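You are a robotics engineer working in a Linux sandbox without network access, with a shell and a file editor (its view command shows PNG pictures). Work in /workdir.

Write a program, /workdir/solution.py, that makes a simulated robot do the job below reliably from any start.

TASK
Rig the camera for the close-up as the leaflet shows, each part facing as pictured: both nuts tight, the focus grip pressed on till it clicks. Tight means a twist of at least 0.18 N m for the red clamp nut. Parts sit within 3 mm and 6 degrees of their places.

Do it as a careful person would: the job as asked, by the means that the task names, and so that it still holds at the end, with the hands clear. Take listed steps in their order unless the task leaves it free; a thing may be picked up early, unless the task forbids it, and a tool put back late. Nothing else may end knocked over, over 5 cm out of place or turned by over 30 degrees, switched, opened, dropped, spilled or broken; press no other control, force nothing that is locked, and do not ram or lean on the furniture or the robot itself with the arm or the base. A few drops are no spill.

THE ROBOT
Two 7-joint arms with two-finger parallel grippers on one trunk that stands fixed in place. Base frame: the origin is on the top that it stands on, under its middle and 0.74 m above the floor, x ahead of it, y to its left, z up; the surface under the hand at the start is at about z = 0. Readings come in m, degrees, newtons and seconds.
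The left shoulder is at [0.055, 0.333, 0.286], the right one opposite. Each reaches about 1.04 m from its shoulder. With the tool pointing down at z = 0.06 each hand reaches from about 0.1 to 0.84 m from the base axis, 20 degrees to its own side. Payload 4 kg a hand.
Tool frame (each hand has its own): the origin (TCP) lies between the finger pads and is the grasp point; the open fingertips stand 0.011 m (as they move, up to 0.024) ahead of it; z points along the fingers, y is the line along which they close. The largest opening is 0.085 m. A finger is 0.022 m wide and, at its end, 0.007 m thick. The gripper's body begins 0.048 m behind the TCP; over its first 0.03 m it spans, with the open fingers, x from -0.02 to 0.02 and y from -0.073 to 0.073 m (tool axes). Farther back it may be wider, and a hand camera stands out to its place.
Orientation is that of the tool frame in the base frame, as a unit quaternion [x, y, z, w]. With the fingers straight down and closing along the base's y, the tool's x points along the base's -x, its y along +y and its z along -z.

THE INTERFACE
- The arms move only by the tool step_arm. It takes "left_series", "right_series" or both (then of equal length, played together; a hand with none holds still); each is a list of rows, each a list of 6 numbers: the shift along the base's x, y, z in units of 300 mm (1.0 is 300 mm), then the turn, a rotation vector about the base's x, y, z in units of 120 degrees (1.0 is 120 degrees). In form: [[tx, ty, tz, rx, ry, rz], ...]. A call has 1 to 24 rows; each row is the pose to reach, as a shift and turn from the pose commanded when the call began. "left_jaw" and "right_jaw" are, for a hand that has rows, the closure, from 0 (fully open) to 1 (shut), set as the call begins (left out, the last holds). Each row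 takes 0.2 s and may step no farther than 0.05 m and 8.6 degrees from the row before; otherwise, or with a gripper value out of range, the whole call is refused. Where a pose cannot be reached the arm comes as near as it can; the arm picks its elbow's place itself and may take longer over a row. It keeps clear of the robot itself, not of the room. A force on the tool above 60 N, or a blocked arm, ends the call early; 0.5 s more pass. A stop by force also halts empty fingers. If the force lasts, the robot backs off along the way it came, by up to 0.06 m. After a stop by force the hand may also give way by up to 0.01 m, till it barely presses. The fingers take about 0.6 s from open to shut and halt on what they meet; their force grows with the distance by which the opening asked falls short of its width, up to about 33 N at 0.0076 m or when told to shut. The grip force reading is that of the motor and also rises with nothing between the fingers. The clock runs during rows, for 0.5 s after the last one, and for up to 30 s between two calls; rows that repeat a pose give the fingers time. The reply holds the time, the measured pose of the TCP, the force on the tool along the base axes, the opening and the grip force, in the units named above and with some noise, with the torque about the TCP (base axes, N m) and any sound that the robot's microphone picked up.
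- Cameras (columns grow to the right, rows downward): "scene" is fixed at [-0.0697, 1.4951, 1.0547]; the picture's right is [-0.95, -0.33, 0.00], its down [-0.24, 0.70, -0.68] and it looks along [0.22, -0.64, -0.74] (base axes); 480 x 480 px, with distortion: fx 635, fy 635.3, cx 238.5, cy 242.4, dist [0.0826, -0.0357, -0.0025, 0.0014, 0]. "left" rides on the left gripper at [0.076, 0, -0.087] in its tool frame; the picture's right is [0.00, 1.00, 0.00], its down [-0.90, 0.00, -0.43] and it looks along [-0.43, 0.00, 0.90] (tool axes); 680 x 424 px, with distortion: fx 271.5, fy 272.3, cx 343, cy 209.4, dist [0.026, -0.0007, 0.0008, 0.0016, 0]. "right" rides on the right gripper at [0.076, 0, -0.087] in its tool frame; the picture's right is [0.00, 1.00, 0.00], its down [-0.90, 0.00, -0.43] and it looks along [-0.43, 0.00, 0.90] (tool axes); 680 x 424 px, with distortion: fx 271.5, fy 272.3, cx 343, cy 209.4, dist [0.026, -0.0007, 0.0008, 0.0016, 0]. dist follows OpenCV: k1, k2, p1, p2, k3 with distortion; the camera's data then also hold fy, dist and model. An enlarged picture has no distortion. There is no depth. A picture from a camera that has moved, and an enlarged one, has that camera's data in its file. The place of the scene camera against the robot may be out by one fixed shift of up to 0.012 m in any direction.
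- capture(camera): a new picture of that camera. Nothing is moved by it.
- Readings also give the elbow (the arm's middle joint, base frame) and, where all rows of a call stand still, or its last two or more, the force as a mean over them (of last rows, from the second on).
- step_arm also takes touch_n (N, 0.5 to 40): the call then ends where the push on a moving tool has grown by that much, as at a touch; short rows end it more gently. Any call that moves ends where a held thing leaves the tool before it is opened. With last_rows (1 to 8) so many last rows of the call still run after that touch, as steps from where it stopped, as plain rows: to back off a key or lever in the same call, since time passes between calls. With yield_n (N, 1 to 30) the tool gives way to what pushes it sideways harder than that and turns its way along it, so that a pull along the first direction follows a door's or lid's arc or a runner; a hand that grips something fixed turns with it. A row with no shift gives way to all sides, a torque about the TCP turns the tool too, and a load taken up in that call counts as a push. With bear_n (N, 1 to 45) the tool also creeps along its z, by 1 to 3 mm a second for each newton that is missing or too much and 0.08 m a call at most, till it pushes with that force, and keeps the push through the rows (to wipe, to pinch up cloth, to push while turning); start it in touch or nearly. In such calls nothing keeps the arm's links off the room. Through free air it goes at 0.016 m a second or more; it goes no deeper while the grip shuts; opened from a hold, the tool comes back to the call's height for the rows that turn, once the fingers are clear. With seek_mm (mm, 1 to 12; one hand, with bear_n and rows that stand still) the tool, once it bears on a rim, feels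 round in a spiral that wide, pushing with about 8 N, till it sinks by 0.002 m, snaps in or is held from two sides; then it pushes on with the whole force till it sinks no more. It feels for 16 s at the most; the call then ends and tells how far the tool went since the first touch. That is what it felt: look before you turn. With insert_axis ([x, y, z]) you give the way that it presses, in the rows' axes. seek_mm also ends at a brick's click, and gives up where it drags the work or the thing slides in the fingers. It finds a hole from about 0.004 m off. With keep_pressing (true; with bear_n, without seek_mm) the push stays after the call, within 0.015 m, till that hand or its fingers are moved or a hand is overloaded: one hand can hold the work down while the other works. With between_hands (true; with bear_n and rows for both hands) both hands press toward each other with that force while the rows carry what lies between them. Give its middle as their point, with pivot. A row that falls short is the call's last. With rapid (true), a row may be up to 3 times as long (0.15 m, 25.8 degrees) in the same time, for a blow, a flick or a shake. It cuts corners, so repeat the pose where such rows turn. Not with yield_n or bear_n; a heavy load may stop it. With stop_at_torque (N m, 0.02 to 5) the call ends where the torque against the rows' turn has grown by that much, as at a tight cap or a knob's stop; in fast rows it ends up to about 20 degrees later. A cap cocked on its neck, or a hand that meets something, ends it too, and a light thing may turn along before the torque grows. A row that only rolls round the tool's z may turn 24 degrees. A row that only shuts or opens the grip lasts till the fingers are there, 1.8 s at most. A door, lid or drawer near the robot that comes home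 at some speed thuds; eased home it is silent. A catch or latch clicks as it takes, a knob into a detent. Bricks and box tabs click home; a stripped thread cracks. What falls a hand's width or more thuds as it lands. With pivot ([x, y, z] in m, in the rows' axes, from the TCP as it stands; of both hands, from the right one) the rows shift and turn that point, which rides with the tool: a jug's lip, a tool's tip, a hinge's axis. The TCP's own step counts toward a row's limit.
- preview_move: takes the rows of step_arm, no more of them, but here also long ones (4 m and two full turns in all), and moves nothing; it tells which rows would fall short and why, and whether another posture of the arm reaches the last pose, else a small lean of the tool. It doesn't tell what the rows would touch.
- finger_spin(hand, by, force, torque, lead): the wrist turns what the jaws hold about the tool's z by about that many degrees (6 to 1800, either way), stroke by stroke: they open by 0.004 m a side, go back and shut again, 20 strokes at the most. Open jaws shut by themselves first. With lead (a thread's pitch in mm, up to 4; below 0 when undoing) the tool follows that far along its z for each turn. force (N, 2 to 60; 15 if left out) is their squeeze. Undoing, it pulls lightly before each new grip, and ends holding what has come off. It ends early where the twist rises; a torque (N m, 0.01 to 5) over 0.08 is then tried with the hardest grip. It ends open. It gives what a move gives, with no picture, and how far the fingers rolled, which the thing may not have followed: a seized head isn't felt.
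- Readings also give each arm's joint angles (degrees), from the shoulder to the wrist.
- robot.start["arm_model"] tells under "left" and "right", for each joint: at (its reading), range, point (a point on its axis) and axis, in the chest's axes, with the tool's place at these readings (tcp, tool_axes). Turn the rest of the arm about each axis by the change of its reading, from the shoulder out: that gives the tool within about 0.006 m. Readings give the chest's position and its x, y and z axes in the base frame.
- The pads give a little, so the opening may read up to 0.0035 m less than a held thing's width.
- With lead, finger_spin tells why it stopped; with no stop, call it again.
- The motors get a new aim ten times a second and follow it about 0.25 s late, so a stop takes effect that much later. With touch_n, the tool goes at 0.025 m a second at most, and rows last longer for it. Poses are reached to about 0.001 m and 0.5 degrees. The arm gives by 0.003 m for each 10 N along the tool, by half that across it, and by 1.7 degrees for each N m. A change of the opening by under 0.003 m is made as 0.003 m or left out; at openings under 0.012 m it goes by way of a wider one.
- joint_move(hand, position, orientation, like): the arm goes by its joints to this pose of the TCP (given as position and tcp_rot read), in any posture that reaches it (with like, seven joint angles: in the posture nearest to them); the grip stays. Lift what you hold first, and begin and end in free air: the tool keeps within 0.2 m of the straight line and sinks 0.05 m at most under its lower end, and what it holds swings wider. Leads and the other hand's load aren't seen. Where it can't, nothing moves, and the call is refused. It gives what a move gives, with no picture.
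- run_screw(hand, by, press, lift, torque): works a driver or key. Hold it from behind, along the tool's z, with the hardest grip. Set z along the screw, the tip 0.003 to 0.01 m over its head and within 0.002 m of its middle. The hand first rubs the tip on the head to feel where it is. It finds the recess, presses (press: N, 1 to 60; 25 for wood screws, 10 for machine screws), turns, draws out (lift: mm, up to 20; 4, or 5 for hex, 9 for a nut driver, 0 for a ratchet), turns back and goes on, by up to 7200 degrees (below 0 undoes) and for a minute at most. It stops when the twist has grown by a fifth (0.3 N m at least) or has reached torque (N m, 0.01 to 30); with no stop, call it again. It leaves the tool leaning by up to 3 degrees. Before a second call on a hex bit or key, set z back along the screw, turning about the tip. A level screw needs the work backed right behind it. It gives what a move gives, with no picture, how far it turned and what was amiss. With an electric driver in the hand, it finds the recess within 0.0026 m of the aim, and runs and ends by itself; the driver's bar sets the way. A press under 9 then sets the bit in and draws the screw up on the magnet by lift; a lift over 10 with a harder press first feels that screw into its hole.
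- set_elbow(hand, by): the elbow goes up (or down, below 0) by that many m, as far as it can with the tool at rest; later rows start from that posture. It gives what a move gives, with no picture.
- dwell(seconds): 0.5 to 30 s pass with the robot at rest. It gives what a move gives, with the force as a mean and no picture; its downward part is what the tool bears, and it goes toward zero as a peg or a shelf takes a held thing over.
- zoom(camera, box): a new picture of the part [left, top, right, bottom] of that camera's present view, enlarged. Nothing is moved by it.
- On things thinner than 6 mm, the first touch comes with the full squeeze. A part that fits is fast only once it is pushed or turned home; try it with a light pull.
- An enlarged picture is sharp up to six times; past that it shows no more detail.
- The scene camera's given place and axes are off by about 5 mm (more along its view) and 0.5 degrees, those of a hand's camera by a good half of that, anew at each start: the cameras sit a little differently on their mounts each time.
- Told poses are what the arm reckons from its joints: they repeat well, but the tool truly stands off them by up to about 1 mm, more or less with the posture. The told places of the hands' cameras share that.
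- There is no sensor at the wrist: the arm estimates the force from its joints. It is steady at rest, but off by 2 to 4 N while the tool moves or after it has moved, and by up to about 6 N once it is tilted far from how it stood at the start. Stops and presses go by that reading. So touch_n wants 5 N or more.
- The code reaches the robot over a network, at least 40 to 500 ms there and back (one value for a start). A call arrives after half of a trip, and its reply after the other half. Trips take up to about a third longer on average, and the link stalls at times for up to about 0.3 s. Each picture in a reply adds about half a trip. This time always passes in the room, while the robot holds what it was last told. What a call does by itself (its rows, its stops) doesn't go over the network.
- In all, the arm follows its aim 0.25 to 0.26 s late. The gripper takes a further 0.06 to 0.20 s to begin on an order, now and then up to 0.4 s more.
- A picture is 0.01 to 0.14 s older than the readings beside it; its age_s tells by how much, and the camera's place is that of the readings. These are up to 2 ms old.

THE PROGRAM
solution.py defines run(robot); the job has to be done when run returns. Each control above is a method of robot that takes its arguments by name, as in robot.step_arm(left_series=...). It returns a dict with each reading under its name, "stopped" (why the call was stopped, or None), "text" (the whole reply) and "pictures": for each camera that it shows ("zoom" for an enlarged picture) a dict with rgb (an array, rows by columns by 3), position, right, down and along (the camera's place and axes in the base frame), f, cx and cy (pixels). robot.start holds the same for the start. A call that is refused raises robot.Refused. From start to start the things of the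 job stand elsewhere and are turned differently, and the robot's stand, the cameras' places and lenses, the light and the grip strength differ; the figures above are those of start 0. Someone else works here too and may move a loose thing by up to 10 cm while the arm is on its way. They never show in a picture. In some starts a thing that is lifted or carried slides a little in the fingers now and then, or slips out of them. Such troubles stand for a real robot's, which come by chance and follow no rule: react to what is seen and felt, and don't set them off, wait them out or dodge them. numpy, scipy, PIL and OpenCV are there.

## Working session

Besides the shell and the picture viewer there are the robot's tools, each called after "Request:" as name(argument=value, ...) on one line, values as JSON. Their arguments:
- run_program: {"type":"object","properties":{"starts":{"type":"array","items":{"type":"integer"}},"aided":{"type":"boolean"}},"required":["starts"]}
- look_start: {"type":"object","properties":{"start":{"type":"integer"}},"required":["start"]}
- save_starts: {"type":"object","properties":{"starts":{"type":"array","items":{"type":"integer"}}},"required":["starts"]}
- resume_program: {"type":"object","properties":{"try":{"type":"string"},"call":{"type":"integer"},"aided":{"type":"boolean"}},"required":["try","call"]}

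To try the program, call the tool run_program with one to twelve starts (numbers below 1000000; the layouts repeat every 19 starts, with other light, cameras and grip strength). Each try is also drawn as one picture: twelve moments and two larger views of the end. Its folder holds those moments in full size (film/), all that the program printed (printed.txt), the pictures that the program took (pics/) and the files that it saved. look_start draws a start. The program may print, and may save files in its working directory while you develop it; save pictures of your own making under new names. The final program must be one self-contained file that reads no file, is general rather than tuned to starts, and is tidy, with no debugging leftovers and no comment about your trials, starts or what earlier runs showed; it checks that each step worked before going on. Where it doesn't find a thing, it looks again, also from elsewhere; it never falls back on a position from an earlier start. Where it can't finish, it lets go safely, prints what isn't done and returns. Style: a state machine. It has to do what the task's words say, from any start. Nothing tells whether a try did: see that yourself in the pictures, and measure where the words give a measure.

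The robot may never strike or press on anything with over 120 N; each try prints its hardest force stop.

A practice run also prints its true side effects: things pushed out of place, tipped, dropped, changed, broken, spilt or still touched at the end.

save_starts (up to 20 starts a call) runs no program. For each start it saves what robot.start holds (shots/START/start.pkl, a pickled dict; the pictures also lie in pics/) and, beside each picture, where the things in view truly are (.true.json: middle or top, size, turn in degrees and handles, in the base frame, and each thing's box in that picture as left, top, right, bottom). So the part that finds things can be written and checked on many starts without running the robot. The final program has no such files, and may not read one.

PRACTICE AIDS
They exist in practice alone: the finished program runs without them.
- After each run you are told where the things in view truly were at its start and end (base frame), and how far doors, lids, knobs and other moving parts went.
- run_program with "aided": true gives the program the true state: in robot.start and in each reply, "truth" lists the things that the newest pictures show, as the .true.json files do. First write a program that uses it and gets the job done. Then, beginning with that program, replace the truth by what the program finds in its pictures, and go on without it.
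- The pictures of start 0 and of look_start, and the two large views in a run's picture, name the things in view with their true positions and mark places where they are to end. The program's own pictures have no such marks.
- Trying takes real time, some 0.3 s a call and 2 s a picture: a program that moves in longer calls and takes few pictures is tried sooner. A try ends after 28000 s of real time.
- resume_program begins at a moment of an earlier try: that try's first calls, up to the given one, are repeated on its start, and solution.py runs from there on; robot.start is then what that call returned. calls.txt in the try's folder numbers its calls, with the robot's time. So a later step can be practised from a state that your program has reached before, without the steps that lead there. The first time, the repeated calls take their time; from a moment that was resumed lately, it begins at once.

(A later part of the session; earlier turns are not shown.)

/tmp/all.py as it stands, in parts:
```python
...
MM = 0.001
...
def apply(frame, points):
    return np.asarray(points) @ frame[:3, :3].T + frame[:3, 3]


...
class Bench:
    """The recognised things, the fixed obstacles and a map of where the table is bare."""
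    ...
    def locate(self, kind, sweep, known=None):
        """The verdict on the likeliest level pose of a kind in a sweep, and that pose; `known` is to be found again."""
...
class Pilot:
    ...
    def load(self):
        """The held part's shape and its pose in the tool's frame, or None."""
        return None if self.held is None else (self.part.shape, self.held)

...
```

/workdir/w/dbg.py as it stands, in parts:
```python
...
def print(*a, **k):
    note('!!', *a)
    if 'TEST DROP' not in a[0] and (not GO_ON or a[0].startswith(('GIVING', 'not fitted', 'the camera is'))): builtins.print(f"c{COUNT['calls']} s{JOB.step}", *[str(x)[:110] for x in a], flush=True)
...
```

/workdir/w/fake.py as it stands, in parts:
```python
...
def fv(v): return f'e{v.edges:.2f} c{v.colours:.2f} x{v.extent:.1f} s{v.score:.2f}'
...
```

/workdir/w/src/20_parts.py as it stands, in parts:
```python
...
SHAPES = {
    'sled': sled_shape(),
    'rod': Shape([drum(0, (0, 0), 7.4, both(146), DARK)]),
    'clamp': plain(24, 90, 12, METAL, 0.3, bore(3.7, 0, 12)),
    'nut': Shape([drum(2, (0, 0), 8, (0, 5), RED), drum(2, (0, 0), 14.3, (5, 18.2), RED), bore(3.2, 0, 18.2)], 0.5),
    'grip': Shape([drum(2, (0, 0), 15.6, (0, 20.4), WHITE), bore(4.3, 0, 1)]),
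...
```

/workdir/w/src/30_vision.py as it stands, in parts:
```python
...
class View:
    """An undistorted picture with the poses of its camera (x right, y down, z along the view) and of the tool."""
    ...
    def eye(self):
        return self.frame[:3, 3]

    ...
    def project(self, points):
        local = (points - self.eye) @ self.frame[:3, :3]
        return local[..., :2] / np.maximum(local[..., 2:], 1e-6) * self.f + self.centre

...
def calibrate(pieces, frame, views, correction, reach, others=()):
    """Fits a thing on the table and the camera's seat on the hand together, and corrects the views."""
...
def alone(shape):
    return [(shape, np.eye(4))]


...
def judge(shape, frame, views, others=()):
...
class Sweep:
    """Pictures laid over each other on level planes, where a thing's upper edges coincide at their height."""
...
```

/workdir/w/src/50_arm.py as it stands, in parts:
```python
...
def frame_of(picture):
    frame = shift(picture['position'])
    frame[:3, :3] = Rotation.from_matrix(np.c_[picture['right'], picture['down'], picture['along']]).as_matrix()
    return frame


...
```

Request:
run_program(starts=[95,96,97,98,99,100,101,102,103,104,105,106])

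```text
start 95: the program ran to its end; ended at 1573 s after 580 calls; force stops 0; side effects: none; picture: runs/029_start95/film.png
truly, at the start (base frame, m): camera sled middle [0.352, 0.66, 0.032], turned -90.0 degrees; carbon rod middle [0.453, 0.66, 0.013], turned -90.0 degrees; rod clamp middle [0.14, 0.715, 0.006], turned 139.0 degrees; carbon rod middle [0.498, 0.66, 0.013], turned -90.0 degrees; rod clamp middle [0.151, 0.609, 0.006], turned -65.0 degrees; film camera middle [0.108, 0.906, 0.041], turned -152.0 degrees; macro lens middle [0.433, 0.883, 0.025], turned -126.0 degrees; filter hood middle [0.414, 0.985, 0.039], turned -9.0 degrees; orange lens filter middle [0.485, 0.46, 0.047], turned -90.0 degrees; green lens filter middle [0.485, 0.42, 0.047], turned -90.0 degrees; memory cartridge middle [0.485, 0.34, 0.022], turned -90.0 degrees; camera battery middle [0.166, 1.007, 0.025], turned 154.0 degrees; accessory bar middle [0.386, 0.401, 0.013], turned 168.0 degrees; little monitor middle [0.166, 0.488, 0.026], turned -73.0 degrees; camera microphone middle [0.249, 0.507, 0.021], turned -88.0 degrees; camera floodlight middle [0.242, 0.283, 0.023], turned -171.0 degrees
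truly, at the end (base frame, m): camera sled middle [0.352, 0.66, 0.032], turned -90.0 degrees; carbon rod middle [0.4, 0.66, 0.03], turned 90.0 degrees; rod clamp middle [0.37, 0.794, 0.043], turned -90.0 degrees; carbon rod middle [0.34, 0.659, 0.03], turned -90.0 degrees; rod clamp middle [0.37, 0.526, 0.043], turned 90.0 degrees; film camera middle [0.37, 0.704, 0.081], turned -90.0 degrees; macro lens middle [0.371, 0.643, 0.077], turned -89.0 degrees; filter hood middle [0.37, 0.58, 0.077], turned -90.0 degrees; orange lens filter middle [0.371, 0.592, 0.093], turned -90.0 degrees; green lens filter middle [0.371, 0.568, 0.093], turned -90.0 degrees; memory cartridge middle [0.371, 0.711, 0.114], turned -89.0 degrees; camera battery middle [0.371, 0.73, 0.107], turned -90.0 degrees; accessory bar middle [0.37, 0.689, 0.125], turned -90.0 degrees; little monitor middle [0.311, 0.689, 0.152], turned -90.0 degrees; camera microphone middle [0.371, 0.688, 0.147], turned -90.0 degrees; camera floodlight middle [0.431, 0.685, 0.149], turned -90.0 degrees
inspect: the lens is not where it was
grasp: the left arm stopped: stopped in row 5 (left hand): the held thing left the tool; the commanded pose is now the measured one
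the camera is rigged

start 96: the program ran to its end; ended at 1651 s after 495 calls; force stops 0; side effects: none; picture: runs/029_start96/film.png
truly, at the start (base frame, m): camera sled middle [0.352, 0.06, 0.032], turned -90.0 degrees; carbon rod middle [0.453, 0.06, 0.013], turned -90.0 degrees; rod clamp middle [0.058, 0.102, 0.006], turned 39.0 degrees; carbon rod middle [0.498, 0.06, 0.013], turned -90.0 degrees; rod clamp middle [0.069, -0.096, 0.006], turned 170.0 degrees; film camera middle [0.181, 0.351, 0.041], turned -74.0 degrees; macro lens middle [0.293, 0.295, 0.029], turned -97.0 degrees; filter hood middle [0.405, 0.283, 0.039], turned -160.0 degrees; orange lens filter middle [0.485, -0.14, 0.047], turned -90.0 degrees; green lens filter middle [0.485, -0.18, 0.047], turned -90.0 degrees; memory cartridge middle [0.485, -0.26, 0.022], turned -90.0 degrees; camera battery middle [0.228, 0.233, 0.025], turned -4.0 degrees; accessory bar middle [0.3, -0.185, 0.013], turned -83.0 degrees; little monitor middle [0.17, 0.106, 0.026], turned -81.0 degrees; camera microphone middle [0.186, -0.12, 0.021], turned -155.0 degrees; camera floodlight middle [0.389, -0.287, 0.023], turned 12.0 degrees
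truly, at the end (base frame, m): camera sled middle [0.352, 0.06, 0.032], turned -90.0 degrees; carbon rod middle [0.4, 0.06, 0.03], turned 90.0 degrees; rod clamp middle [0.371, -0.074, 0.043], turned -91.0 degrees; carbon rod middle [0.34, 0.061, 0.03], turned -90.0 degrees; rod clamp middle [0.371, 0.195, 0.043], turned -90.0 degrees; film camera middle [0.371, 0.105, 0.081], turned -90.0 degrees; macro lens middle [0.372, 0.043, 0.077], turned -90.0 degrees; filter hood middle [0.37, -0.02, 0.077], turned 90.0 degrees; orange lens filter middle [0.493, 0.358, 0.003], turned -90.0 degrees; green lens filter middle [0.485, -0.183, 0.047], turned -90.0 degrees; memory cartridge middle [0.371, 0.111, 0.114], turned -90.0 degrees; camera battery middle [0.371, 0.13, 0.107], turned -90.0 degrees; accessory bar middle [0.3, -0.185, 0.013], turned -83.0 degrees; little monitor middle [0.17, 0.106, 0.026], turned -81.0 degrees; camera microphone middle [0.186, -0.12, 0.021], turned -155.0 degrees; camera floodlight middle [0.389, -0.287, 0.023], turned 12.0 degrees
grasp: the left arm stopped: stopped in row 5 (left hand): the held thing left the tool; the commanded pose is now the measured one
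inspect: the orange is not where it was
inspect: the orange is not where it was
inspect: the orange is not where it was
inspect: the orange is not where it was
scrutinize: the orange is not where it was
inspect: the orange is not where it was
look_round: the right arm stopped: stopped in row 10 (right hand): the arm was blocked (forearm on something outside); the commanded pose is now the measured one
search: the right arm stopped: stopped in row 2 (right hand): the arm was blocked (forearm on something outside); the commanded pose is now the measured one
search: the right arm stopped: stopped in row 2 (right hand): the arm was blocked (forearm on something outside); the commanded pose is now the measured one
search: the right arm stopped: stopped in row 2 (right hand): the arm was blocked (forearm on something outside); the commanded pose is now the measured one
search: the right arm stopped: stopped in row 2 (right hand): the arm was blocked (forearm on something outside); the commanded pose is now the measured one
not fitted: orange, green, bar, microphone, floodlight, monitor, diffuser

start 97: the program ran to its end; ended at 1691 s after 613 calls; force stops 0; side effects: none; picture: runs/029_start97/film.png
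truly, at the start (base frame, m): camera sled middle [0.352, 0.56, 0.032], turned -90.0 degrees; carbon rod middle [0.453, 0.56, 0.013], turned -90.0 degrees; rod clamp middle [0.169, 0.692, 0.006], turned -16.0 degrees; carbon rod middle [0.498, 0.56, 0.013], turned -90.0 degrees; rod clamp middle [0.379, 0.268, 0.006], turned 97.0 degrees; film camera middle [0.159, 0.81, 0.041], turned 113.0 degrees; macro lens middle [0.413, 0.831, 0.025], turned 101.0 degrees; filter hood middle [0.62, 0.898, 0.039], turned 162.0 degrees; orange lens filter middle [0.485, 0.36, 0.047], turned -90.0 degrees; green lens filter middle [0.485, 0.32, 0.047], turned -90.0 degrees; memory cartridge middle [0.485, 0.24, 0.022], turned -90.0 degrees; camera battery middle [0.556, 0.819, 0.025], turned -144.0 degrees; accessory bar middle [0.288, 0.333, 0.013], turned -92.0 degrees; little monitor middle [0.077, 0.465, 0.026], turned 78.0 degrees; camera microphone middle [0.246, 0.455, 0.021], turned 85.0 degrees; camera floodlight middle [0.391, 0.19, 0.023], turned 73.0 degrees
truly, at the end (base frame, m): camera sled middle [0.352, 0.56, 0.032], turned -90.0 degrees; carbon rod middle [0.4, 0.559, 0.03], turned 90.0 degrees; rod clamp middle [0.37, 0.694, 0.043], turned 89.0 degrees; carbon rod middle [0.34, 0.56, 0.03], turned 90.0 degrees; rod clamp middle [0.37, 0.426, 0.043], turned 89.0 degrees; film camera middle [0.37, 0.604, 0.081], turned -90.0 degrees; macro lens middle [0.37, 0.542, 0.077], turned -90.0 degrees; filter hood middle [0.37, 0.48, 0.077], turned -91.0 degrees; orange lens filter middle [0.37, 0.492, 0.093], turned -91.0 degrees; green lens filter middle [0.369, 0.469, 0.093], turned -91.0 degrees; memory cartridge middle [0.37, 0.61, 0.114], turned -90.0 degrees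; camera battery middle [0.371, 0.63, 0.107], turned 90.0 degrees; accessory bar middle [0.37, 0.589, 0.125], turned -91.0 degrees; little monitor middle [0.31, 0.59, 0.152], turned -91.0 degrees; camera microphone middle [0.37, 0.587, 0.147], turned -91.0 degrees; camera floodlight middle [0.43, 0.583, 0.149], turned -91.0 degrees
grasp: the fingers did not close on the bar
inspect: the bar is not where it was
the camera is rigged

start 98: the program ran to its end; ended at 1681 s after 644 calls; force stops 0; side effects: none; picture: runs/029_start98/film.png
truly, at the start (base frame, m): camera sled middle [0.352, 0.36, 0.032], turned -90.0 degrees; carbon rod middle [0.453, 0.36, 0.013], turned -90.0 degrees; rod clamp middle [0.322, 0.549, 0.006], turned -97.0 degrees; carbon rod middle [0.498, 0.36, 0.013], turned -90.0 degrees; rod clamp middle [0.407, 0.136, 0.006], turned -158.0 degrees; film camera middle [0.112, 0.53, 0.041], turned -126.0 degrees; macro lens middle [0.219, 0.42, 0.025], turned -54.0 degrees; filter hood middle [0.597, 0.656, 0.039], turned -136.0 degrees; orange lens filter middle [0.485, 0.16, 0.047], turned -90.0 degrees; green lens filter middle [0.485, 0.12, 0.047], turned -90.0 degrees; memory cartridge middle [0.485, 0.04, 0.022], turned -90.0 degrees; camera battery middle [0.205, 0.593, 0.025], turned 28.0 degrees; accessory bar middle [0.203, 0.279, 0.013], turned 16.0 degrees; little monitor middle [0.138, 0.027, 0.026], turned 113.0 degrees; camera microphone middle [0.25, 0.034, 0.021], turned 148.0 degrees; camera floodlight middle [0.271, 0.136, 0.023], turned -103.0 degrees
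truly, at the end (base frame, m): camera sled middle [0.352, 0.36, 0.032], turned -90.0 degrees; carbon rod middle [0.4, 0.359, 0.03], turned 90.0 degrees; rod clamp middle [0.37, 0.225, 0.043], turned 90.0 degrees; carbon rod middle [0.34, 0.36, 0.03], turned 90.0 degrees; rod clamp middle [0.371, 0.494, 0.043], turned 89.0 degrees; film camera middle [0.371, 0.404, 0.081], turned -90.0 degrees; macro lens middle [0.37, 0.342, 0.077], turned -90.0 degrees; filter hood middle [0.37, 0.279, 0.077], turned 90.0 degrees; orange lens filter middle [0.371, 0.291, 0.093], turned -90.0 degrees; memory cartridge middle [0.371, 0.409, 0.114], turned -90.0 degrees; camera battery middle [0.37, 0.429, 0.107], turned -90.0 degrees; accessory bar middle [0.371, 0.388, 0.125], turned 90.0 degrees; little monitor middle [0.311, 0.388, 0.152], turned -91.0 degrees; camera microphone middle [0.371, 0.386, 0.147], turned -91.0 degrees; camera floodlight middle [0.431, 0.383, 0.149], turned -91.0 degrees; red clamp nut middle [0.37, 0.225, 0.058], turned -149.0 degrees
the camera is rigged

start 99: the program ran to its end; ended at 1680 s after 599 calls; force stops 0; side effects: none; picture: runs/029_start99/film.png
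truly, at the start (base frame, m): camera sled middle [0.352, 0.06, 0.032], turned -90.0 degrees; carbon rod middle [0.453, 0.06, 0.013], turned -90.0 degrees; rod clamp middle [0.202, 0.234, 0.006], turned -42.0 degrees; carbon rod middle [0.498, 0.06, 0.013], turned -90.0 degrees; rod clamp middle [0.245, -0.159, 0.006], turned -78.0 degrees; film camera middle [0.188, 0.063, 0.041], turned -44.0 degrees; macro lens middle [0.236, 0.368, 0.025], turned 87.0 degrees; filter hood middle [0.511, 0.324, 0.039], turned 73.0 degrees; orange lens filter middle [0.485, -0.14, 0.047], turned -90.0 degrees; green lens filter middle [0.485, -0.18, 0.047], turned -90.0 degrees; memory cartridge middle [0.485, -0.26, 0.022], turned -90.0 degrees; camera battery middle [0.297, 0.247, 0.025], turned 76.0 degrees; accessory bar middle [0.354, -0.26, 0.013], turned 157.0 degrees; little monitor middle [0.115, -0.043, 0.026], turned -37.0 degrees; camera microphone middle [0.234, -0.086, 0.021], turned -63.0 degrees; white diffuser middle [0.485, -0.22, 0.034], turned -90.0 degrees
truly, at the end (base frame, m): camera sled middle [0.352, 0.06, 0.032], turned -90.0 degrees; carbon rod middle [0.4, 0.061, 0.03], turned 90.0 degrees; rod clamp middle [0.37, -0.074, 0.043], turned 90.0 degrees; carbon rod middle [0.34, 0.061, 0.03], turned 90.0 degrees; rod clamp middle [0.37, 0.194, 0.043], turned -90.0 degrees; film camera middle [0.37, 0.105, 0.081], turned -90.0 degrees; macro lens middle [0.371, 0.043, 0.077], turned -90.0 degrees; filter hood middle [0.37, -0.02, 0.077], turned -90.0 degrees; orange lens filter middle [0.371, -0.007, 0.093], turned -90.0 degrees; green lens filter middle [0.371, -0.032, 0.093], turned -90.0 degrees; memory cartridge middle [0.37, 0.111, 0.114],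 turned -89.0 degrees; camera battery middle [0.37, 0.13, 0.107], turned -89.0 degrees; accessory bar middle [0.37, 0.089, 0.125], turned -89.0 degrees; little monitor middle [0.31, 0.088, 0.152], turned -89.0 degrees; camera microphone middle [0.37, 0.087, 0.147], turned -88.0 degrees; camera floodlight middle [0.431, 0.086, 0.149], turned -89.0 degrees
the camera is rigged

start 100: the program ran to its end; ended at 1617 s after 606 calls; force stops 0; side effects: none; picture: runs/029_start100/film.png
truly, at the start (base frame, m): camera sled middle [0.352, 0.06, 0.032], turned -90.0 degrees; carbon rod middle [0.453, 0.06, 0.013], turned -90.0 degrees; rod clamp middle [0.195, 0.11, 0.006], turned 60.0 degrees; carbon rod middle [0.498, 0.06, 0.013], turned -90.0 degrees; rod clamp middle [0.386, -0.253, 0.006], turned 144.0 degrees; film camera middle [0.204, 0.374, 0.041], turned -13.0 degrees; macro lens middle [0.092, 0.13, 0.025], turned 55.0 degrees; filter hood middle [0.63, 0.35, 0.039], turned -125.0 degrees; orange lens filter middle [0.485, -0.14, 0.047], turned -90.0 degrees; green lens filter middle [0.485, -0.18, 0.047], turned -90.0 degrees; memory cartridge middle [0.485, -0.26, 0.022], turned -90.0 degrees; camera battery middle [0.174, 0.208, 0.025], turned -32.0 degrees; accessory bar middle [0.287, -0.152, 0.013], turned -86.0 degrees; little monitor middle [0.104, -0.048, 0.026], turned 81.0 degrees; camera microphone middle [0.154, -0.25, 0.021], turned 28.0 degrees; camera floodlight middle [0.052, -0.161, 0.023], turned 118.0 degrees
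truly, at the end (base frame, m): camera sled middle [0.352, 0.06, 0.032], turned -90.0 degrees; carbon rod middle [0.4, 0.06, 0.03], turned 90.0 degrees; rod clamp middle [0.37, -0.074, 0.043], turned -91.0 degrees; carbon rod middle [0.34, 0.06, 0.03], turned -90.0 degrees; rod clamp middle [0.37, 0.194, 0.043], turned 90.0 degrees; film camera middle [0.37, 0.105, 0.081], turned -90.0 degrees; macro lens middle [0.371, 0.043, 0.077], turned -90.0 degrees; filter hood middle [0.37, -0.02, 0.077], turned 90.0 degrees; orange lens filter middle [0.371, -0.008, 0.093], turned -90.0 degrees; green lens filter middle [0.371, -0.032, 0.093], turned -90.0 degrees; memory cartridge middle [0.37, 0.111, 0.114], turned -90.0 degrees; camera battery middle [0.37, 0.13, 0.107], turned 90.0 degrees; accessory bar middle [0.37, 0.089, 0.125], turned 90.0 degrees; little monitor middle [0.31, 0.088, 0.152], turned -89.0 degrees; camera microphone middle [0.369, 0.087, 0.147], turned -90.0 degrees; camera floodlight middle [0.43, 0.084, 0.149], turned -89.0 degrees
grasp: the fingers did not close on the nut
inspect: the nut is not where it was
the camera is rigged

start 101: the program ran to its end; ended at 1853 s after 713 calls; force stops 0; side effects: none; picture: runs/029_start101/film.png
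truly, at the start (base frame, m): camera sled middle [0.326, 0.359, 0.032], turned -91.0 degrees; carbon rod middle [0.439, 0.355, 0.013], turned -91.0 degrees; rod clamp middle [0.154, 0.436, 0.006], turned -108.0 degrees; carbon rod middle [0.484, 0.354, 0.013], turned -91.0 degrees; rod clamp middle [0.168, 0.178, 0.006], turned -117.0 degrees; film camera middle [0.107, 0.597, 0.041], turned -126.0 degrees; macro lens middle [0.528, 0.643, 0.025], turned 150.0 degrees; filter hood middle [0.378, 0.7, 0.039], turned -57.0 degrees; orange lens filter middle [0.485, 0.16, 0.047], turned -90.0 degrees; green lens filter middle [0.485, 0.12, 0.047], turned -90.0 degrees; memory cartridge middle [0.485, 0.04, 0.022], turned -90.0 degrees; camera battery middle [0.402, 0.583, 0.025], turned 8.0 degrees; accessory bar middle [0.309, 0.169, 0.013], turned -91.0 degrees; little monitor middle [0.36, -0.006, 0.026], turned -162.0 degrees; camera microphone middle [0.267, 0.059, 0.021], turned 19.0 degrees; camera floodlight middle [0.366, 0.084, 0.023], turned 50.0 degrees
truly, at the end (base frame, m): camera sled middle [0.326, 0.358, 0.032], turned -91.0 degrees; carbon rod middle [0.314, 0.358, 0.03], turned 89.0 degrees; rod clamp middle [0.346, 0.492, 0.043], turned 88.0 degrees; carbon rod middle [0.373, 0.357, 0.03], turned 89.0 degrees; rod clamp middle [0.342, 0.224, 0.043], turned 89.0 degrees; film camera middle [0.344, 0.402, 0.081], turned -91.0 degrees; macro lens middle [0.343, 0.34, 0.077], turned -91.0 degrees; filter hood middle [0.342, 0.278, 0.077], turned -91.0 degrees; orange lens filter middle [0.342, 0.289, 0.093], turned -91.0 degrees; green lens filter middle [0.342, 0.266, 0.093], turned -91.0 degrees; memory cartridge middle [0.344, 0.408, 0.114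], turned -91.0 degrees; camera battery middle [0.344, 0.428, 0.107], turned -91.0 degrees; accessory bar middle [0.344, 0.386, 0.125], turned 90.0 degrees; little monitor middle [0.284, 0.386, 0.152], turned -90.0 degrees; camera microphone middle [0.344, 0.384, 0.147], turned -90.0 degrees; camera floodlight middle [0.404, 0.381, 0.149], turned -90.0 degrees
the camera is rigged

start 102: the program ran to its end; ended at 1572 s after 597 calls; force stops 0; side effects: none; picture: runs/029_start102/film.png
truly, at the start (base frame, m): camera sled middle [0.352, 0.16, 0.032], turned -90.0 degrees; carbon rod middle [0.453, 0.16, 0.013], turned -90.0 degrees; rod clamp middle [0.238, 0.184, 0.006], turned 25.0 degrees; carbon rod middle [0.498, 0.16, 0.013], turned -90.0 degrees; rod clamp middle [0.325, -0.059, 0.006], turned 176.0 degrees; film camera middle [0.109, 0.437, 0.041], turned 178.0 degrees; macro lens middle [0.595, 0.454, 0.025], turned -13.0 degrees; filter hood middle [0.312, 0.503, 0.039], turned 75.0 degrees; orange lens filter middle [0.485, -0.04, 0.047], turned -90.0 degrees; green lens filter middle [0.485, -0.08, 0.047], turned -90.0 degrees; memory cartridge middle [0.485, -0.16, 0.022], turned -90.0 degrees; camera battery middle [0.499, 0.421, 0.025], turned 132.0 degrees; accessory bar middle [0.112, 0.086, 0.013], turned 154.0 degrees; little monitor middle [0.024, -0.096, 0.026], turned 17.0 degrees; camera microphone middle [0.345, -0.158, 0.021], turned -131.0 degrees; camera floodlight middle [0.217, -0.138, 0.023], turned 116.0 degrees
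truly, at the end (base frame, m): camera sled middle [0.352, 0.16, 0.032], turned -90.0 degrees; carbon rod middle [0.4, 0.16, 0.03], turned -90.0 degrees; rod clamp middle [0.37, 0.294, 0.043], turned 88.0 degrees; carbon rod middle [0.339, 0.16, 0.03], turned -90.0 degrees; rod clamp middle [0.37, 0.026, 0.043], turned 89.0 degrees; film camera middle [0.37, 0.205, 0.081], turned -90.0 degrees; macro lens middle [0.371, 0.143, 0.077], turned -90.0 degrees; filter hood middle [0.369, 0.08, 0.077], turned 90.0 degrees; orange lens filter middle [0.369, 0.092, 0.093], turned -90.0 degrees; green lens filter middle [0.369, 0.068, 0.093], turned -90.0 degrees; memory cartridge middle [0.369, 0.211, 0.114], turned -89.0 degrees; camera battery middle [0.369, 0.23, 0.107], turned -89.0 degrees; accessory bar middle [0.37, 0.19, 0.125], turned -89.0 degrees; little monitor middle [0.31, 0.189, 0.152], turned -89.0 degrees; camera microphone middle [0.37, 0.187, 0.147], turned -90.0 degrees; camera floodlight middle [0.429, 0.186, 0.149], turned -89.0 degrees
grasp: the fingers did not close on the clamp
the camera is rigged

start 103: the program ran to its end; ended at 1684 s after 618 calls; force stops 0; side effects: none; picture: runs/029_start103/film.png
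truly, at the start (base frame, m): camera sled middle [0.352, 0.16, 0.032], turned -90.0 degrees; carbon rod middle [0.453, 0.16, 0.013], turned -90.0 degrees; rod clamp middle [0.445, 0.489, 0.006], turned -42.0 degrees; carbon rod middle [0.498, 0.16, 0.013], turned -90.0 degrees; rod clamp middle [0.204, 0.114, 0.006], turned -41.0 degrees; film camera middle [0.189, 0.44, 0.041], turned -32.0 degrees; macro lens middle [0.226, 0.265, 0.025], turned 176.0 degrees; filter hood middle [0.453, 0.38, 0.039], turned -2.0 degrees; orange lens filter middle [0.485, -0.04, 0.047], turned -90.0 degrees; green lens filter middle [0.485, -0.08, 0.047], turned -90.0 degrees; memory cartridge middle [0.485, -0.16, 0.022], turned -90.0 degrees; camera battery middle [0.534, 0.417, 0.025], turned -170.0 degrees; accessory bar middle [0.276, -0.056, 0.013], turned -96.0 degrees; little monitor middle [0.248, -0.118, 0.026], turned 170.0 degrees; camera microphone middle [0.109, 0.077, 0.021], turned -40.0 degrees; camera floodlight middle [0.34, -0.166, 0.023], turned 161.0 degrees
truly, at the end (base frame, m): camera sled middle [0.352, 0.16, 0.032], turned -90.0 degrees; carbon rod middle [0.4, 0.16, 0.03], turned -90.0 degrees; rod clamp middle [0.369, 0.294, 0.043], turned -90.0 degrees; carbon rod middle [0.34, 0.16, 0.03], turned -90.0 degrees; rod clamp middle [0.37, 0.026, 0.043], turned 90.0 degrees; film camera middle [0.369, 0.205, 0.081], turned -90.0 degrees; macro lens middle [0.369, 0.143, 0.077], turned -90.0 degrees; filter hood middle [0.369, 0.08, 0.077], turned -90.0 degrees; orange lens filter middle [0.37, 0.092, 0.093], turned -90.0 degrees; green lens filter middle [0.37, 0.068, 0.093], turned -90.0 degrees; memory cartridge middle [0.37, 0.21, 0.114],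 turned -90.0 degrees; camera battery middle [0.369, 0.23, 0.107], turned -90.0 degrees; accessory bar middle [0.37, 0.189, 0.125], turned 89.0 degrees; little monitor middle [0.31, 0.19, 0.152], turned -91.0 degrees; camera microphone middle [0.37, 0.187, 0.147], turned -90.0 degrees; camera floodlight middle [0.43, 0.184, 0.149], turned -91.0 degrees
the camera is rigged

start 104: the program ran to its end; ended at 1390 s after 575 calls; force stops 0; side effects: none; picture: runs/029_start104/film.png
truly, at the start (base frame, m): camera sled middle [0.343, 0.071, 0.032], turned -88.0 degrees; carbon rod middle [0.453, 0.06, 0.013], turned -90.0 degrees; rod clamp middle [0.174, -0.058, 0.006], turned -162.0 degrees; carbon rod middle [0.498, 0.06, 0.013], turned -90.0 degrees; rod clamp middle [0.3, -0.282, 0.006], turned 155.0 degrees; film camera middle [0.132, 0.197, 0.041], turned -48.0 degrees; macro lens middle [0.335, 0.393, 0.025], turned -150.0 degrees; filter hood middle [0.549, 0.329, 0.039], turned 97.0 degrees; orange lens filter middle [0.485, -0.14, 0.047], turned -90.0 degrees; green lens filter middle [0.485, -0.18, 0.047], turned -90.0 degrees; memory cartridge middle [0.485, -0.26, 0.022], turned -90.0 degrees; camera battery middle [0.443, 0.288, 0.025], turned 150.0 degrees; accessory bar middle [0.307, -0.161, 0.013], turned -83.0 degrees; little monitor middle [0.196, 0.055, 0.026], turned -129.0 degrees; camera microphone middle [0.093, -0.102, 0.021], turned -118.0 degrees; camera floodlight middle [0.395, -0.31, 0.023], turned -101.0 degrees
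truly, at the end (base frame, m): camera sled middle [0.343, 0.071, 0.032], turned -88.0 degrees; carbon rod middle [0.391, 0.073, 0.03], turned 92.0 degrees; rod clamp middle [0.366, -0.062, 0.043], turned 91.0 degrees; carbon rod middle [0.331, 0.07, 0.03], turned -88.0 degrees; rod clamp middle [0.355, 0.206, 0.043], turned 91.0 degrees; film camera middle [0.359, 0.116, 0.081], turned -88.0 degrees; macro lens middle [0.361, 0.054, 0.077], turned -89.0 degrees; filter hood middle [0.364, -0.008, 0.077], turned -88.0 degrees; orange lens filter middle [0.364, 0.004, 0.093], turned -88.0 degrees; green lens filter middle [0.365, -0.02, 0.093], turned -88.0 degrees; memory cartridge middle [0.359, 0.122, 0.114], turned -88.0 degrees; camera battery middle [0.359, 0.142, 0.107], turned -88.0 degrees; accessory bar middle [0.36, 0.101, 0.125], turned 92.0 degrees; little monitor middle [0.3, 0.1, 0.152], turned -88.0 degrees; camera microphone middle [0.36, 0.099, 0.147], turned -89.0 degrees; camera floodlight middle [0.42, 0.098, 0.149], turned -88.0 degrees
the camera is rigged

start 105: the program ran to its end; ended at 1488 s after 600 calls; force stops 0; side effects: none; picture: runs/029_start105/film.png
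truly, at the start (base frame, m): camera sled middle [0.352, 0.16, 0.032], turned -90.0 degrees; carbon rod middle [0.453, 0.16, 0.013], turned -90.0 degrees; rod clamp middle [0.15, 0.18, 0.006], turned 119.0 degrees; carbon rod middle [0.498, 0.16, 0.013], turned -90.0 degrees; rod clamp middle [0.155, -0.111, 0.006], turned -153.0 degrees; film camera middle [0.209, 0.434, 0.041], turned -90.0 degrees; macro lens middle [0.314, 0.426, 0.029], turned -75.0 degrees; filter hood middle [0.449, 0.436, 0.039], turned -108.0 degrees; orange lens filter middle [0.485, -0.04, 0.047], turned -90.0 degrees; green lens filter middle [0.485, -0.08, 0.047], turned -90.0 degrees; memory cartridge middle [0.485, -0.16, 0.022], turned -90.0 degrees; camera battery middle [0.546, 0.504, 0.025], turned -49.0 degrees; accessory bar middle [0.347, -0.041, 0.013], turned -93.0 degrees; little monitor middle [0.367, -0.214, 0.026], turned -142.0 degrees; camera microphone middle [0.247, -0.202, 0.021], turned 159.0 degrees; camera floodlight middle [0.371, -0.113, 0.023], turned -1.0 degrees
truly, at the end (base frame, m): camera sled middle [0.352, 0.16, 0.032], turned -90.0 degrees; carbon rod middle [0.401, 0.16, 0.03], turned -90.0 degrees; rod clamp middle [0.371, 0.026, 0.043], turned -91.0 degrees; carbon rod middle [0.341, 0.16, 0.03], turned -90.0 degrees; rod clamp middle [0.37, 0.294, 0.043], turned -90.0 degrees; film camera middle [0.37, 0.205, 0.081], turned -90.0 degrees; macro lens middle [0.371, 0.143, 0.077], turned -90.0 degrees; filter hood middle [0.37, 0.08, 0.077], turned 90.0 degrees; orange lens filter middle [0.37, 0.093, 0.093], turned -90.0 degrees; green lens filter middle [0.371, 0.069, 0.093], turned -90.0 degrees; memory cartridge middle [0.37, 0.211,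 0.114], turned -89.0 degrees; camera battery middle [0.37, 0.231, 0.107], turned 91.0 degrees; accessory bar middle [0.37, 0.19, 0.125], turned -90.0 degrees; little monitor middle [0.31, 0.19, 0.152], turned -90.0 degrees; camera microphone middle [0.37, 0.188, 0.147], turned -91.0 degrees; camera floodlight middle [0.43, 0.186, 0.149], turned -90.0 degrees
grasp: the fingers did not close on the grip
inspect: the grip is not where it was
grasp: the left arm stopped: stopped in row 4 (left hand): the held thing left the tool; the commanded pose is now the measured one
the camera is rigged

start 106: the program ran to its end; ended at 1727 s after 684 calls; force stops 0; side effects: none; picture: runs/029_start106/film.png
truly, at the start (base frame, m): camera sled middle [0.316, 0.247, 0.032], turned -97.0 degrees; carbon rod middle [0.453, 0.26, 0.013], turned -90.0 degrees; rod clamp middle [0.296, 0.594, 0.006], turned 142.0 degrees; carbon rod middle [0.498, 0.26, 0.013], turned -90.0 degrees; rod clamp middle [0.322, -0.089, 0.006], turned -96.0 degrees; film camera middle [0.166, 0.553, 0.041], turned 85.0 degrees; macro lens middle [0.163, 0.431, 0.025], turned -132.0 degrees; filter hood middle [0.457, 0.501, 0.039], turned 106.0 degrees; orange lens filter middle [0.485, 0.06, 0.047], turned -90.0 degrees; green lens filter middle [0.485, 0.02, 0.047], turned -90.0 degrees; memory cartridge middle [0.485, -0.06, 0.022], turned -90.0 degrees; camera battery middle [0.384, 0.584, 0.025], turned 57.0 degrees; accessory bar middle [0.335, 0.046, 0.013], turned -93.0 degrees; little monitor middle [0.171, 0.007, 0.026], turned 162.0 degrees; camera microphone middle [0.148, 0.229, 0.021], turned -129.0 degrees; camera floodlight middle [0.636, -0.063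, 0.023], turned 158.0 degrees
truly, at the end (base frame, m): camera sled middle [0.316, 0.247, 0.032], turned -97.0 degrees; carbon rod middle [0.364, 0.241, 0.03], turned -97.0 degrees; rod clamp middle [0.319, 0.112, 0.043], turned -97.0 degrees; carbon rod middle [0.304, 0.248, 0.03], turned -97.0 degrees; rod clamp middle [0.35, 0.378, 0.043], turned -97.0 degrees; film camera middle [0.339, 0.289, 0.081], turned -97.0 degrees; macro lens middle [0.333, 0.228, 0.077], turned -97.0 degrees; filter hood middle [0.325, 0.165, 0.077], turned 83.0 degrees; orange lens filter middle [0.326, 0.176, 0.093], turned -97.0 degrees; green lens filter middle [0.324, 0.153, 0.093], turned -97.0 degrees; memory cartridge middle [0.34, 0.295, 0.114], turned -96.0 degrees; camera battery middle [0.343, 0.315, 0.107], turned -97.0 degrees; accessory bar middle [0.338, 0.273, 0.125], turned -96.0 degrees; little monitor middle [0.278, 0.28, 0.152], turned -96.0 degrees; camera microphone middle [0.337, 0.271, 0.147], turned -96.0 degrees; camera floodlight middle [0.397, 0.262, 0.149], turned -97.0 degrees
the camera is rigged
```

```bash
cd /workdir; wc -l runs/029_start96/calls.txt; sed -n '385,400p' runs/029_start96/calls.txt | cut -c1-200; ls runs/029_start96/pics | tail -4; cat runs/029_start96/pics/$(ls runs/029_start96/pics | grep json | tail -1)
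```

```text
495 runs/029_start96/calls.txt
385 1099.1 s step_arm
386 1099.2 s zoom
387 1100.3 s step_arm
388 1104.1 s step_arm
389 1105.3 s step_arm
390 1105.4 s zoom
391 1107.3 s step_arm
392 1112.2 s step_arm
393 1113.2 s step_arm
394 1113.3 s zoom
395 1117.1 s step_arm
396 1117.2 s zoom
397 1120.9 s step_arm
398 1121.0 s zoom
399 1155.7 s step_arm
400 1158.1 s step_arm
537_zoom.json
537_zoom.png
540_zoom.json
540_zoom.png
{"position": [0.7743, -0.0911, 0.2723], "right": [0.9998, -0.0022, -0.0196], "down": [-0.0096, -0.9249, -0.3802], "along": [-0.0173, 0.3803, -0.9247], "f": 664.4, "cx": 337.2, "cy": 220.0, "age_s": 0.086}
```

View /workdir/runs/029_start96/film.png

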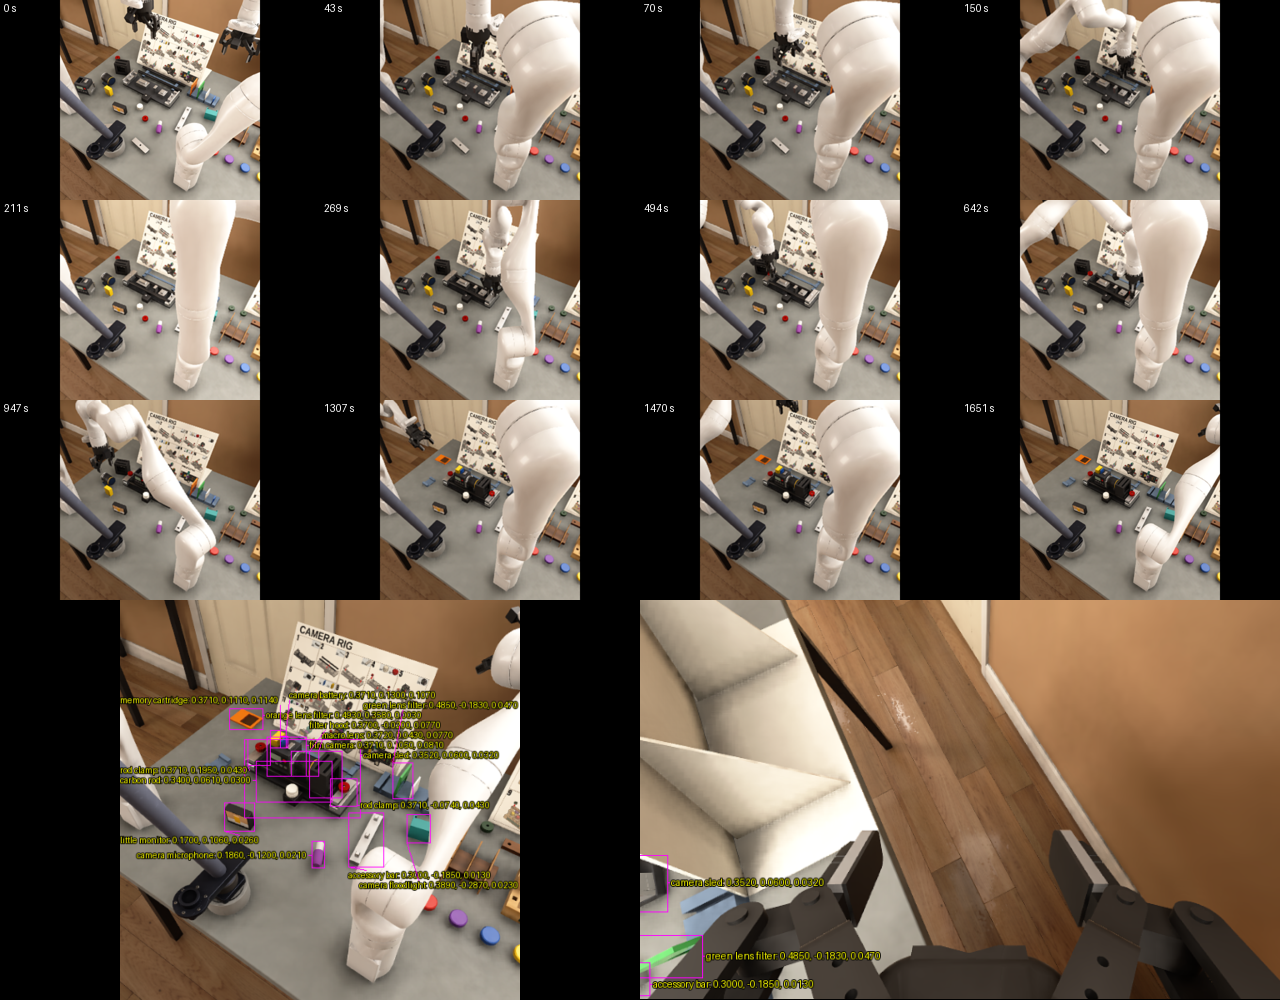

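```bash
cd /workdir; python3 - <<'E'
import glob,json,cv2,numpy as np
fs=sorted(glob.glob('runs/029_start96/pics/*_zoom.png'))[-48:]
ims=[]
for f in fs:
    d=json.load(open(f[:-3]+'json')); im=cv2.resize(cv2.imread(f),(255,159),interpolation=cv2.INTER_AREA)
    cv2.putText(im,f[-12:-9]+' %.2f %.2f %.2f'%tuple(d['position']),(2,12),0,.42,(0,255,255),1); ims.append(im)
cv2.imwrite('w/a.png',np.vstack([np.hstack(ims[i:i+6]) for i in range(0,48,6)]))
E
grep -c zoom runs/029_start96/calls.txt
```

```text
167
```

View /workdir/w/a.png

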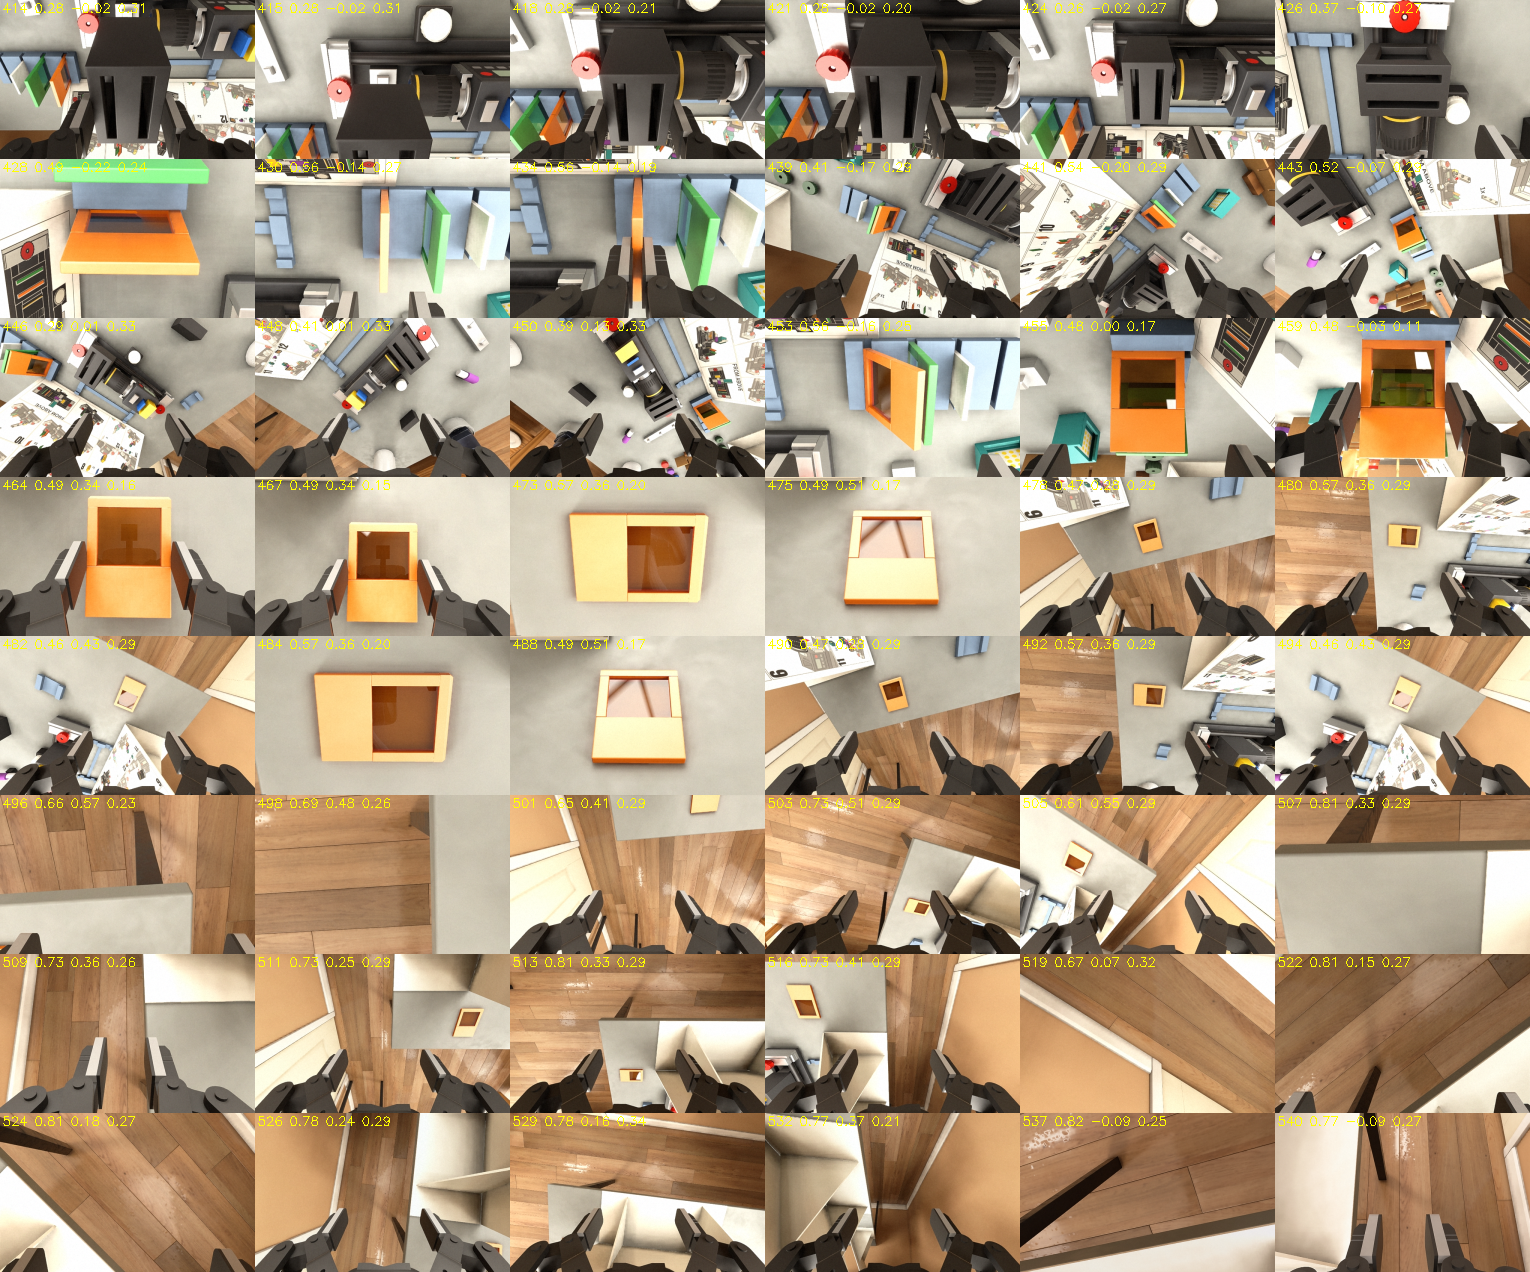

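```bash
cd /workdir; tail -9 runs/029_start96/calls.txt; cat > solution.py <<'E'
import numpy as np
from scipy.spatial.transform import Rotation
def aim(p, t):
    z = np.array(t) - p; z /= np.linalg.norm(z)
    y = np.cross(z, [0, 0, 1.]); y /= np.linalg.norm(y); x = np.cross(y, z)
    R = np.c_[x, y, z] @ Rotation.from_euler('y', 25, degrees=True).as_matrix()
    return Rotation.from_matrix(R).as_quat().tolist()
def run(robot):
    r = robot.dwell(seconds=0.5)
    for k in ('right_position', 'right_tcp_rot', 'right_joint angles', 'right_elbow', 'right_wrist_force'): print(k, r[k])
    for p in ((0.3, 0.35, 0.5), (0.62, 0.5, 0.55), (0.15, 0.12, 0.62)):
        try:
            r = robot.joint_move(hand='left', position=list(p), orientation=aim(np.array(p), (0.7, -0.3, 0.6)))
            print(r['left_position'], r['stopped'])
            robot.capture(camera='left')
        except robot.Refused as e: print(str(e)[:150])
E
```

```text
487 1616.8 s step_arm
488 1618.5 s step_arm
489 1618.6 s zoom
490 1644.1 s step_arm
491 1645.4 s step_arm
492 1646.7 s step_arm
493 1648.0 s step_arm
494 1649.2 s step_arm
495 1650.5 s step_arm
```

Request:
resume_program(try="029_start96", call=495)

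```text
start 96: the program ran to its end; ended at 1652 s after 4 calls; force stops 0; side effects: none; picture: runs/030_start96/film.png
truly, at the start (base frame, m): camera sled middle [0.352, 0.06, 0.032], turned -90.0 degrees; carbon rod middle [0.453, 0.06, 0.013], turned -90.0 degrees; rod clamp middle [0.058, 0.102, 0.006], turned 39.0 degrees; carbon rod middle [0.498, 0.06, 0.013], turned -90.0 degrees; rod clamp middle [0.069, -0.096, 0.006], turned 170.0 degrees; film camera middle [0.181, 0.351, 0.041], turned -74.0 degrees; macro lens middle [0.293, 0.295, 0.029], turned -97.0 degrees; filter hood middle [0.405, 0.283, 0.039], turned -160.0 degrees; orange lens filter middle [0.485, -0.14, 0.047], turned -90.0 degrees; green lens filter middle [0.485, -0.18, 0.047], turned -90.0 degrees; memory cartridge middle [0.485, -0.26, 0.022], turned -90.0 degrees; camera battery middle [0.228, 0.233, 0.025], turned -4.0 degrees; accessory bar middle [0.3, -0.185, 0.013], turned -83.0 degrees; little monitor middle [0.17, 0.106, 0.026], turned -81.0 degrees; camera microphone middle [0.186, -0.12, 0.021], turned -155.0 degrees; camera floodlight middle [0.389, -0.287, 0.023], turned 12.0 degrees
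truly, at the end (base frame, m): camera sled middle [0.352, 0.06, 0.032], turned -90.0 degrees; carbon rod middle [0.4, 0.06, 0.03], turned 90.0 degrees; rod clamp middle [0.371, -0.074, 0.043], turned -91.0 degrees; carbon rod middle [0.34, 0.061, 0.03], turned -90.0 degrees; rod clamp middle [0.371, 0.195, 0.043], turned -90.0 degrees; film camera middle [0.371, 0.105, 0.081], turned -90.0 degrees; macro lens middle [0.372, 0.043, 0.077], turned -90.0 degrees; filter hood middle [0.37, -0.02, 0.077], turned 90.0 degrees; orange lens filter middle [0.493, 0.358, 0.003], turned -90.0 degrees; green lens filter middle [0.485, -0.183, 0.047], turned -90.0 degrees; memory cartridge middle [0.371, 0.111, 0.114], turned -90.0 degrees; camera battery middle [0.371, 0.13, 0.107], turned -90.0 degrees; accessory bar middle [0.3, -0.185, 0.013], turned -83.0 degrees; little monitor middle [0.17, 0.106, 0.026], turned -81.0 degrees; camera microphone middle [0.186, -0.12, 0.021], turned -155.0 degrees; camera floodlight middle [0.389, -0.287, 0.023], turned 12.0 degrees
right_position [0.8138, -0.2472, 0.2286]
right_tcp_rot [0.808, 0.482, 0.269, -0.206]
right_joint angles [-4.4, 62.9, 18.2, 29.8, -55.6, 83.7, 77.8]
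right_elbow [0.4341, -0.3651, 0.4759]
right_wrist_force [0.9, -3.0, 1.5]
it found no way there; nothing moved
it found no way there; nothing moved
it found no way there; nothing moved
```

```bash
cd /workdir; cp w/final_v8.py solution.py; python3 - <<'E'
import numpy as np
from scipy.spatial.transform import Rotation as R
p=np.array([0.8138,-0.2472,0.2286]); z=R.from_quat([0.808,0.482,0.269,-0.206]).as_matrix()[:,2]; w=p-.3095*z; e=np.array([0.4341,-0.3651,0.4759])
n=np.array([-.762,.564,-.319]); c=np.array([1.048,.06-.187,.368])
print(z,w)
for t in np.linspace(0,1,5): q=e+(w-e)*t; print('fore',q.round(3),round(n@(q-c),3))
for t in np.linspace(0,1,5): q=w+(p-w)*t; print('hand',q.round(3),round(n@(q-c),3))
E
```

```text
[ 0.23612354  0.59222088 -0.77040256] [ 0.74071976 -0.43049236  0.46703959]
fore [ 0.434 -0.365  0.476] 0.299
fore [ 0.511 -0.381  0.474] 0.232
fore [ 0.587 -0.398  0.471] 0.165
fore [ 0.664 -0.414  0.469] 0.098
fore [ 0.741 -0.43   0.467] 0.031
hand [ 0.741 -0.43   0.467] 0.031
hand [ 0.759 -0.385  0.407] 0.062
hand [ 0.777 -0.339  0.348] 0.093
hand [ 0.796 -0.293  0.288] 0.124
hand [ 0.814 -0.247  0.229] 0.155
```

```bash
cd /workdir; cat > w/t_or.py <<'E'
exec(open('/workdir/w/fake.py').read())
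def pic(run,n):
    f=f'/workdir/runs/{run}/pics/{n}_zoom'; d=json.load(open(f+'.json'))
    return View(cv2.imread(f+'.png')[...,::-1].copy(),frame_of(d),d['f'],d['cx'],d['cy'])
if __name__=='__main__':
  for ns in ((473,475),(484,488),(478,480,482)):
    vs=[pic('029_start96',n) for n in ns]
    sh=SHAPES['orange']; sw=Sweep(vs,(0.45,0.32),(0.53,0.40),.16); b=Bench([(.06,.33),(.06,-.33)]); b.fallen={'orange'}
    v,f=b.locate('orange',sw); f,_=calibrate(alone(sh),f,vs,np.eye(4),4*MM)
    print(ns,fv(v),fv(judge(sh,f,vs)),[fv(judge(sh,f,[w])) for w in vs],apply(f,sh.middle)*1e3)
    for w in vs:
        p=w.project(apply(f,np.array([[0.003*np.sign(f[2,0]),0,.07]])))[0].astype(int); print('   ',w.rgb[p[1],p[0]],w.grey)
E
python3 w/t_or.py
```

```text
(473, 475) e0.46 c0.35 x2.0 s0.24 e0.50 c0.36 x2.0 s0.26 ['e0.47 c0.52 x1.0 s0.28', 'e0.52 c0.20 x1.0 s0.21'] [493.105 365.765   3.085]
    [151  79  21] [227. 218. 198.]
    [250 226 204] [224. 216. 198.]
(484, 488) e0.48 c0.36 x2.0 s0.25 e0.70 c0.36 x2.0 s0.37 ['e0.72 c0.55 x1.0 s0.45', 'e0.68 c0.16 x1.0 s0.26'] [492.947 358.233   3.104]
    [254 217 142] [204. 196. 179.]
    [255 251 198] [221. 213. 195.]
(478, 480, 482) e0.83 c0.38 x3.0 s0.45 e0.85 c0.38 x3.0 s0.47 ['e0.88 c0.88 x1.0 s0.73', 'e0.80 c0.22 x1.0 s0.33', 'e0.87 c0.07 x1.0 s0.28'] [493.354 358.03    2.994]
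    [255 188  97] [192. 185. 169.]
    [255 224 130] [218. 212. 194.]
    [253 231 161] [219.5 214.  199. ]
```

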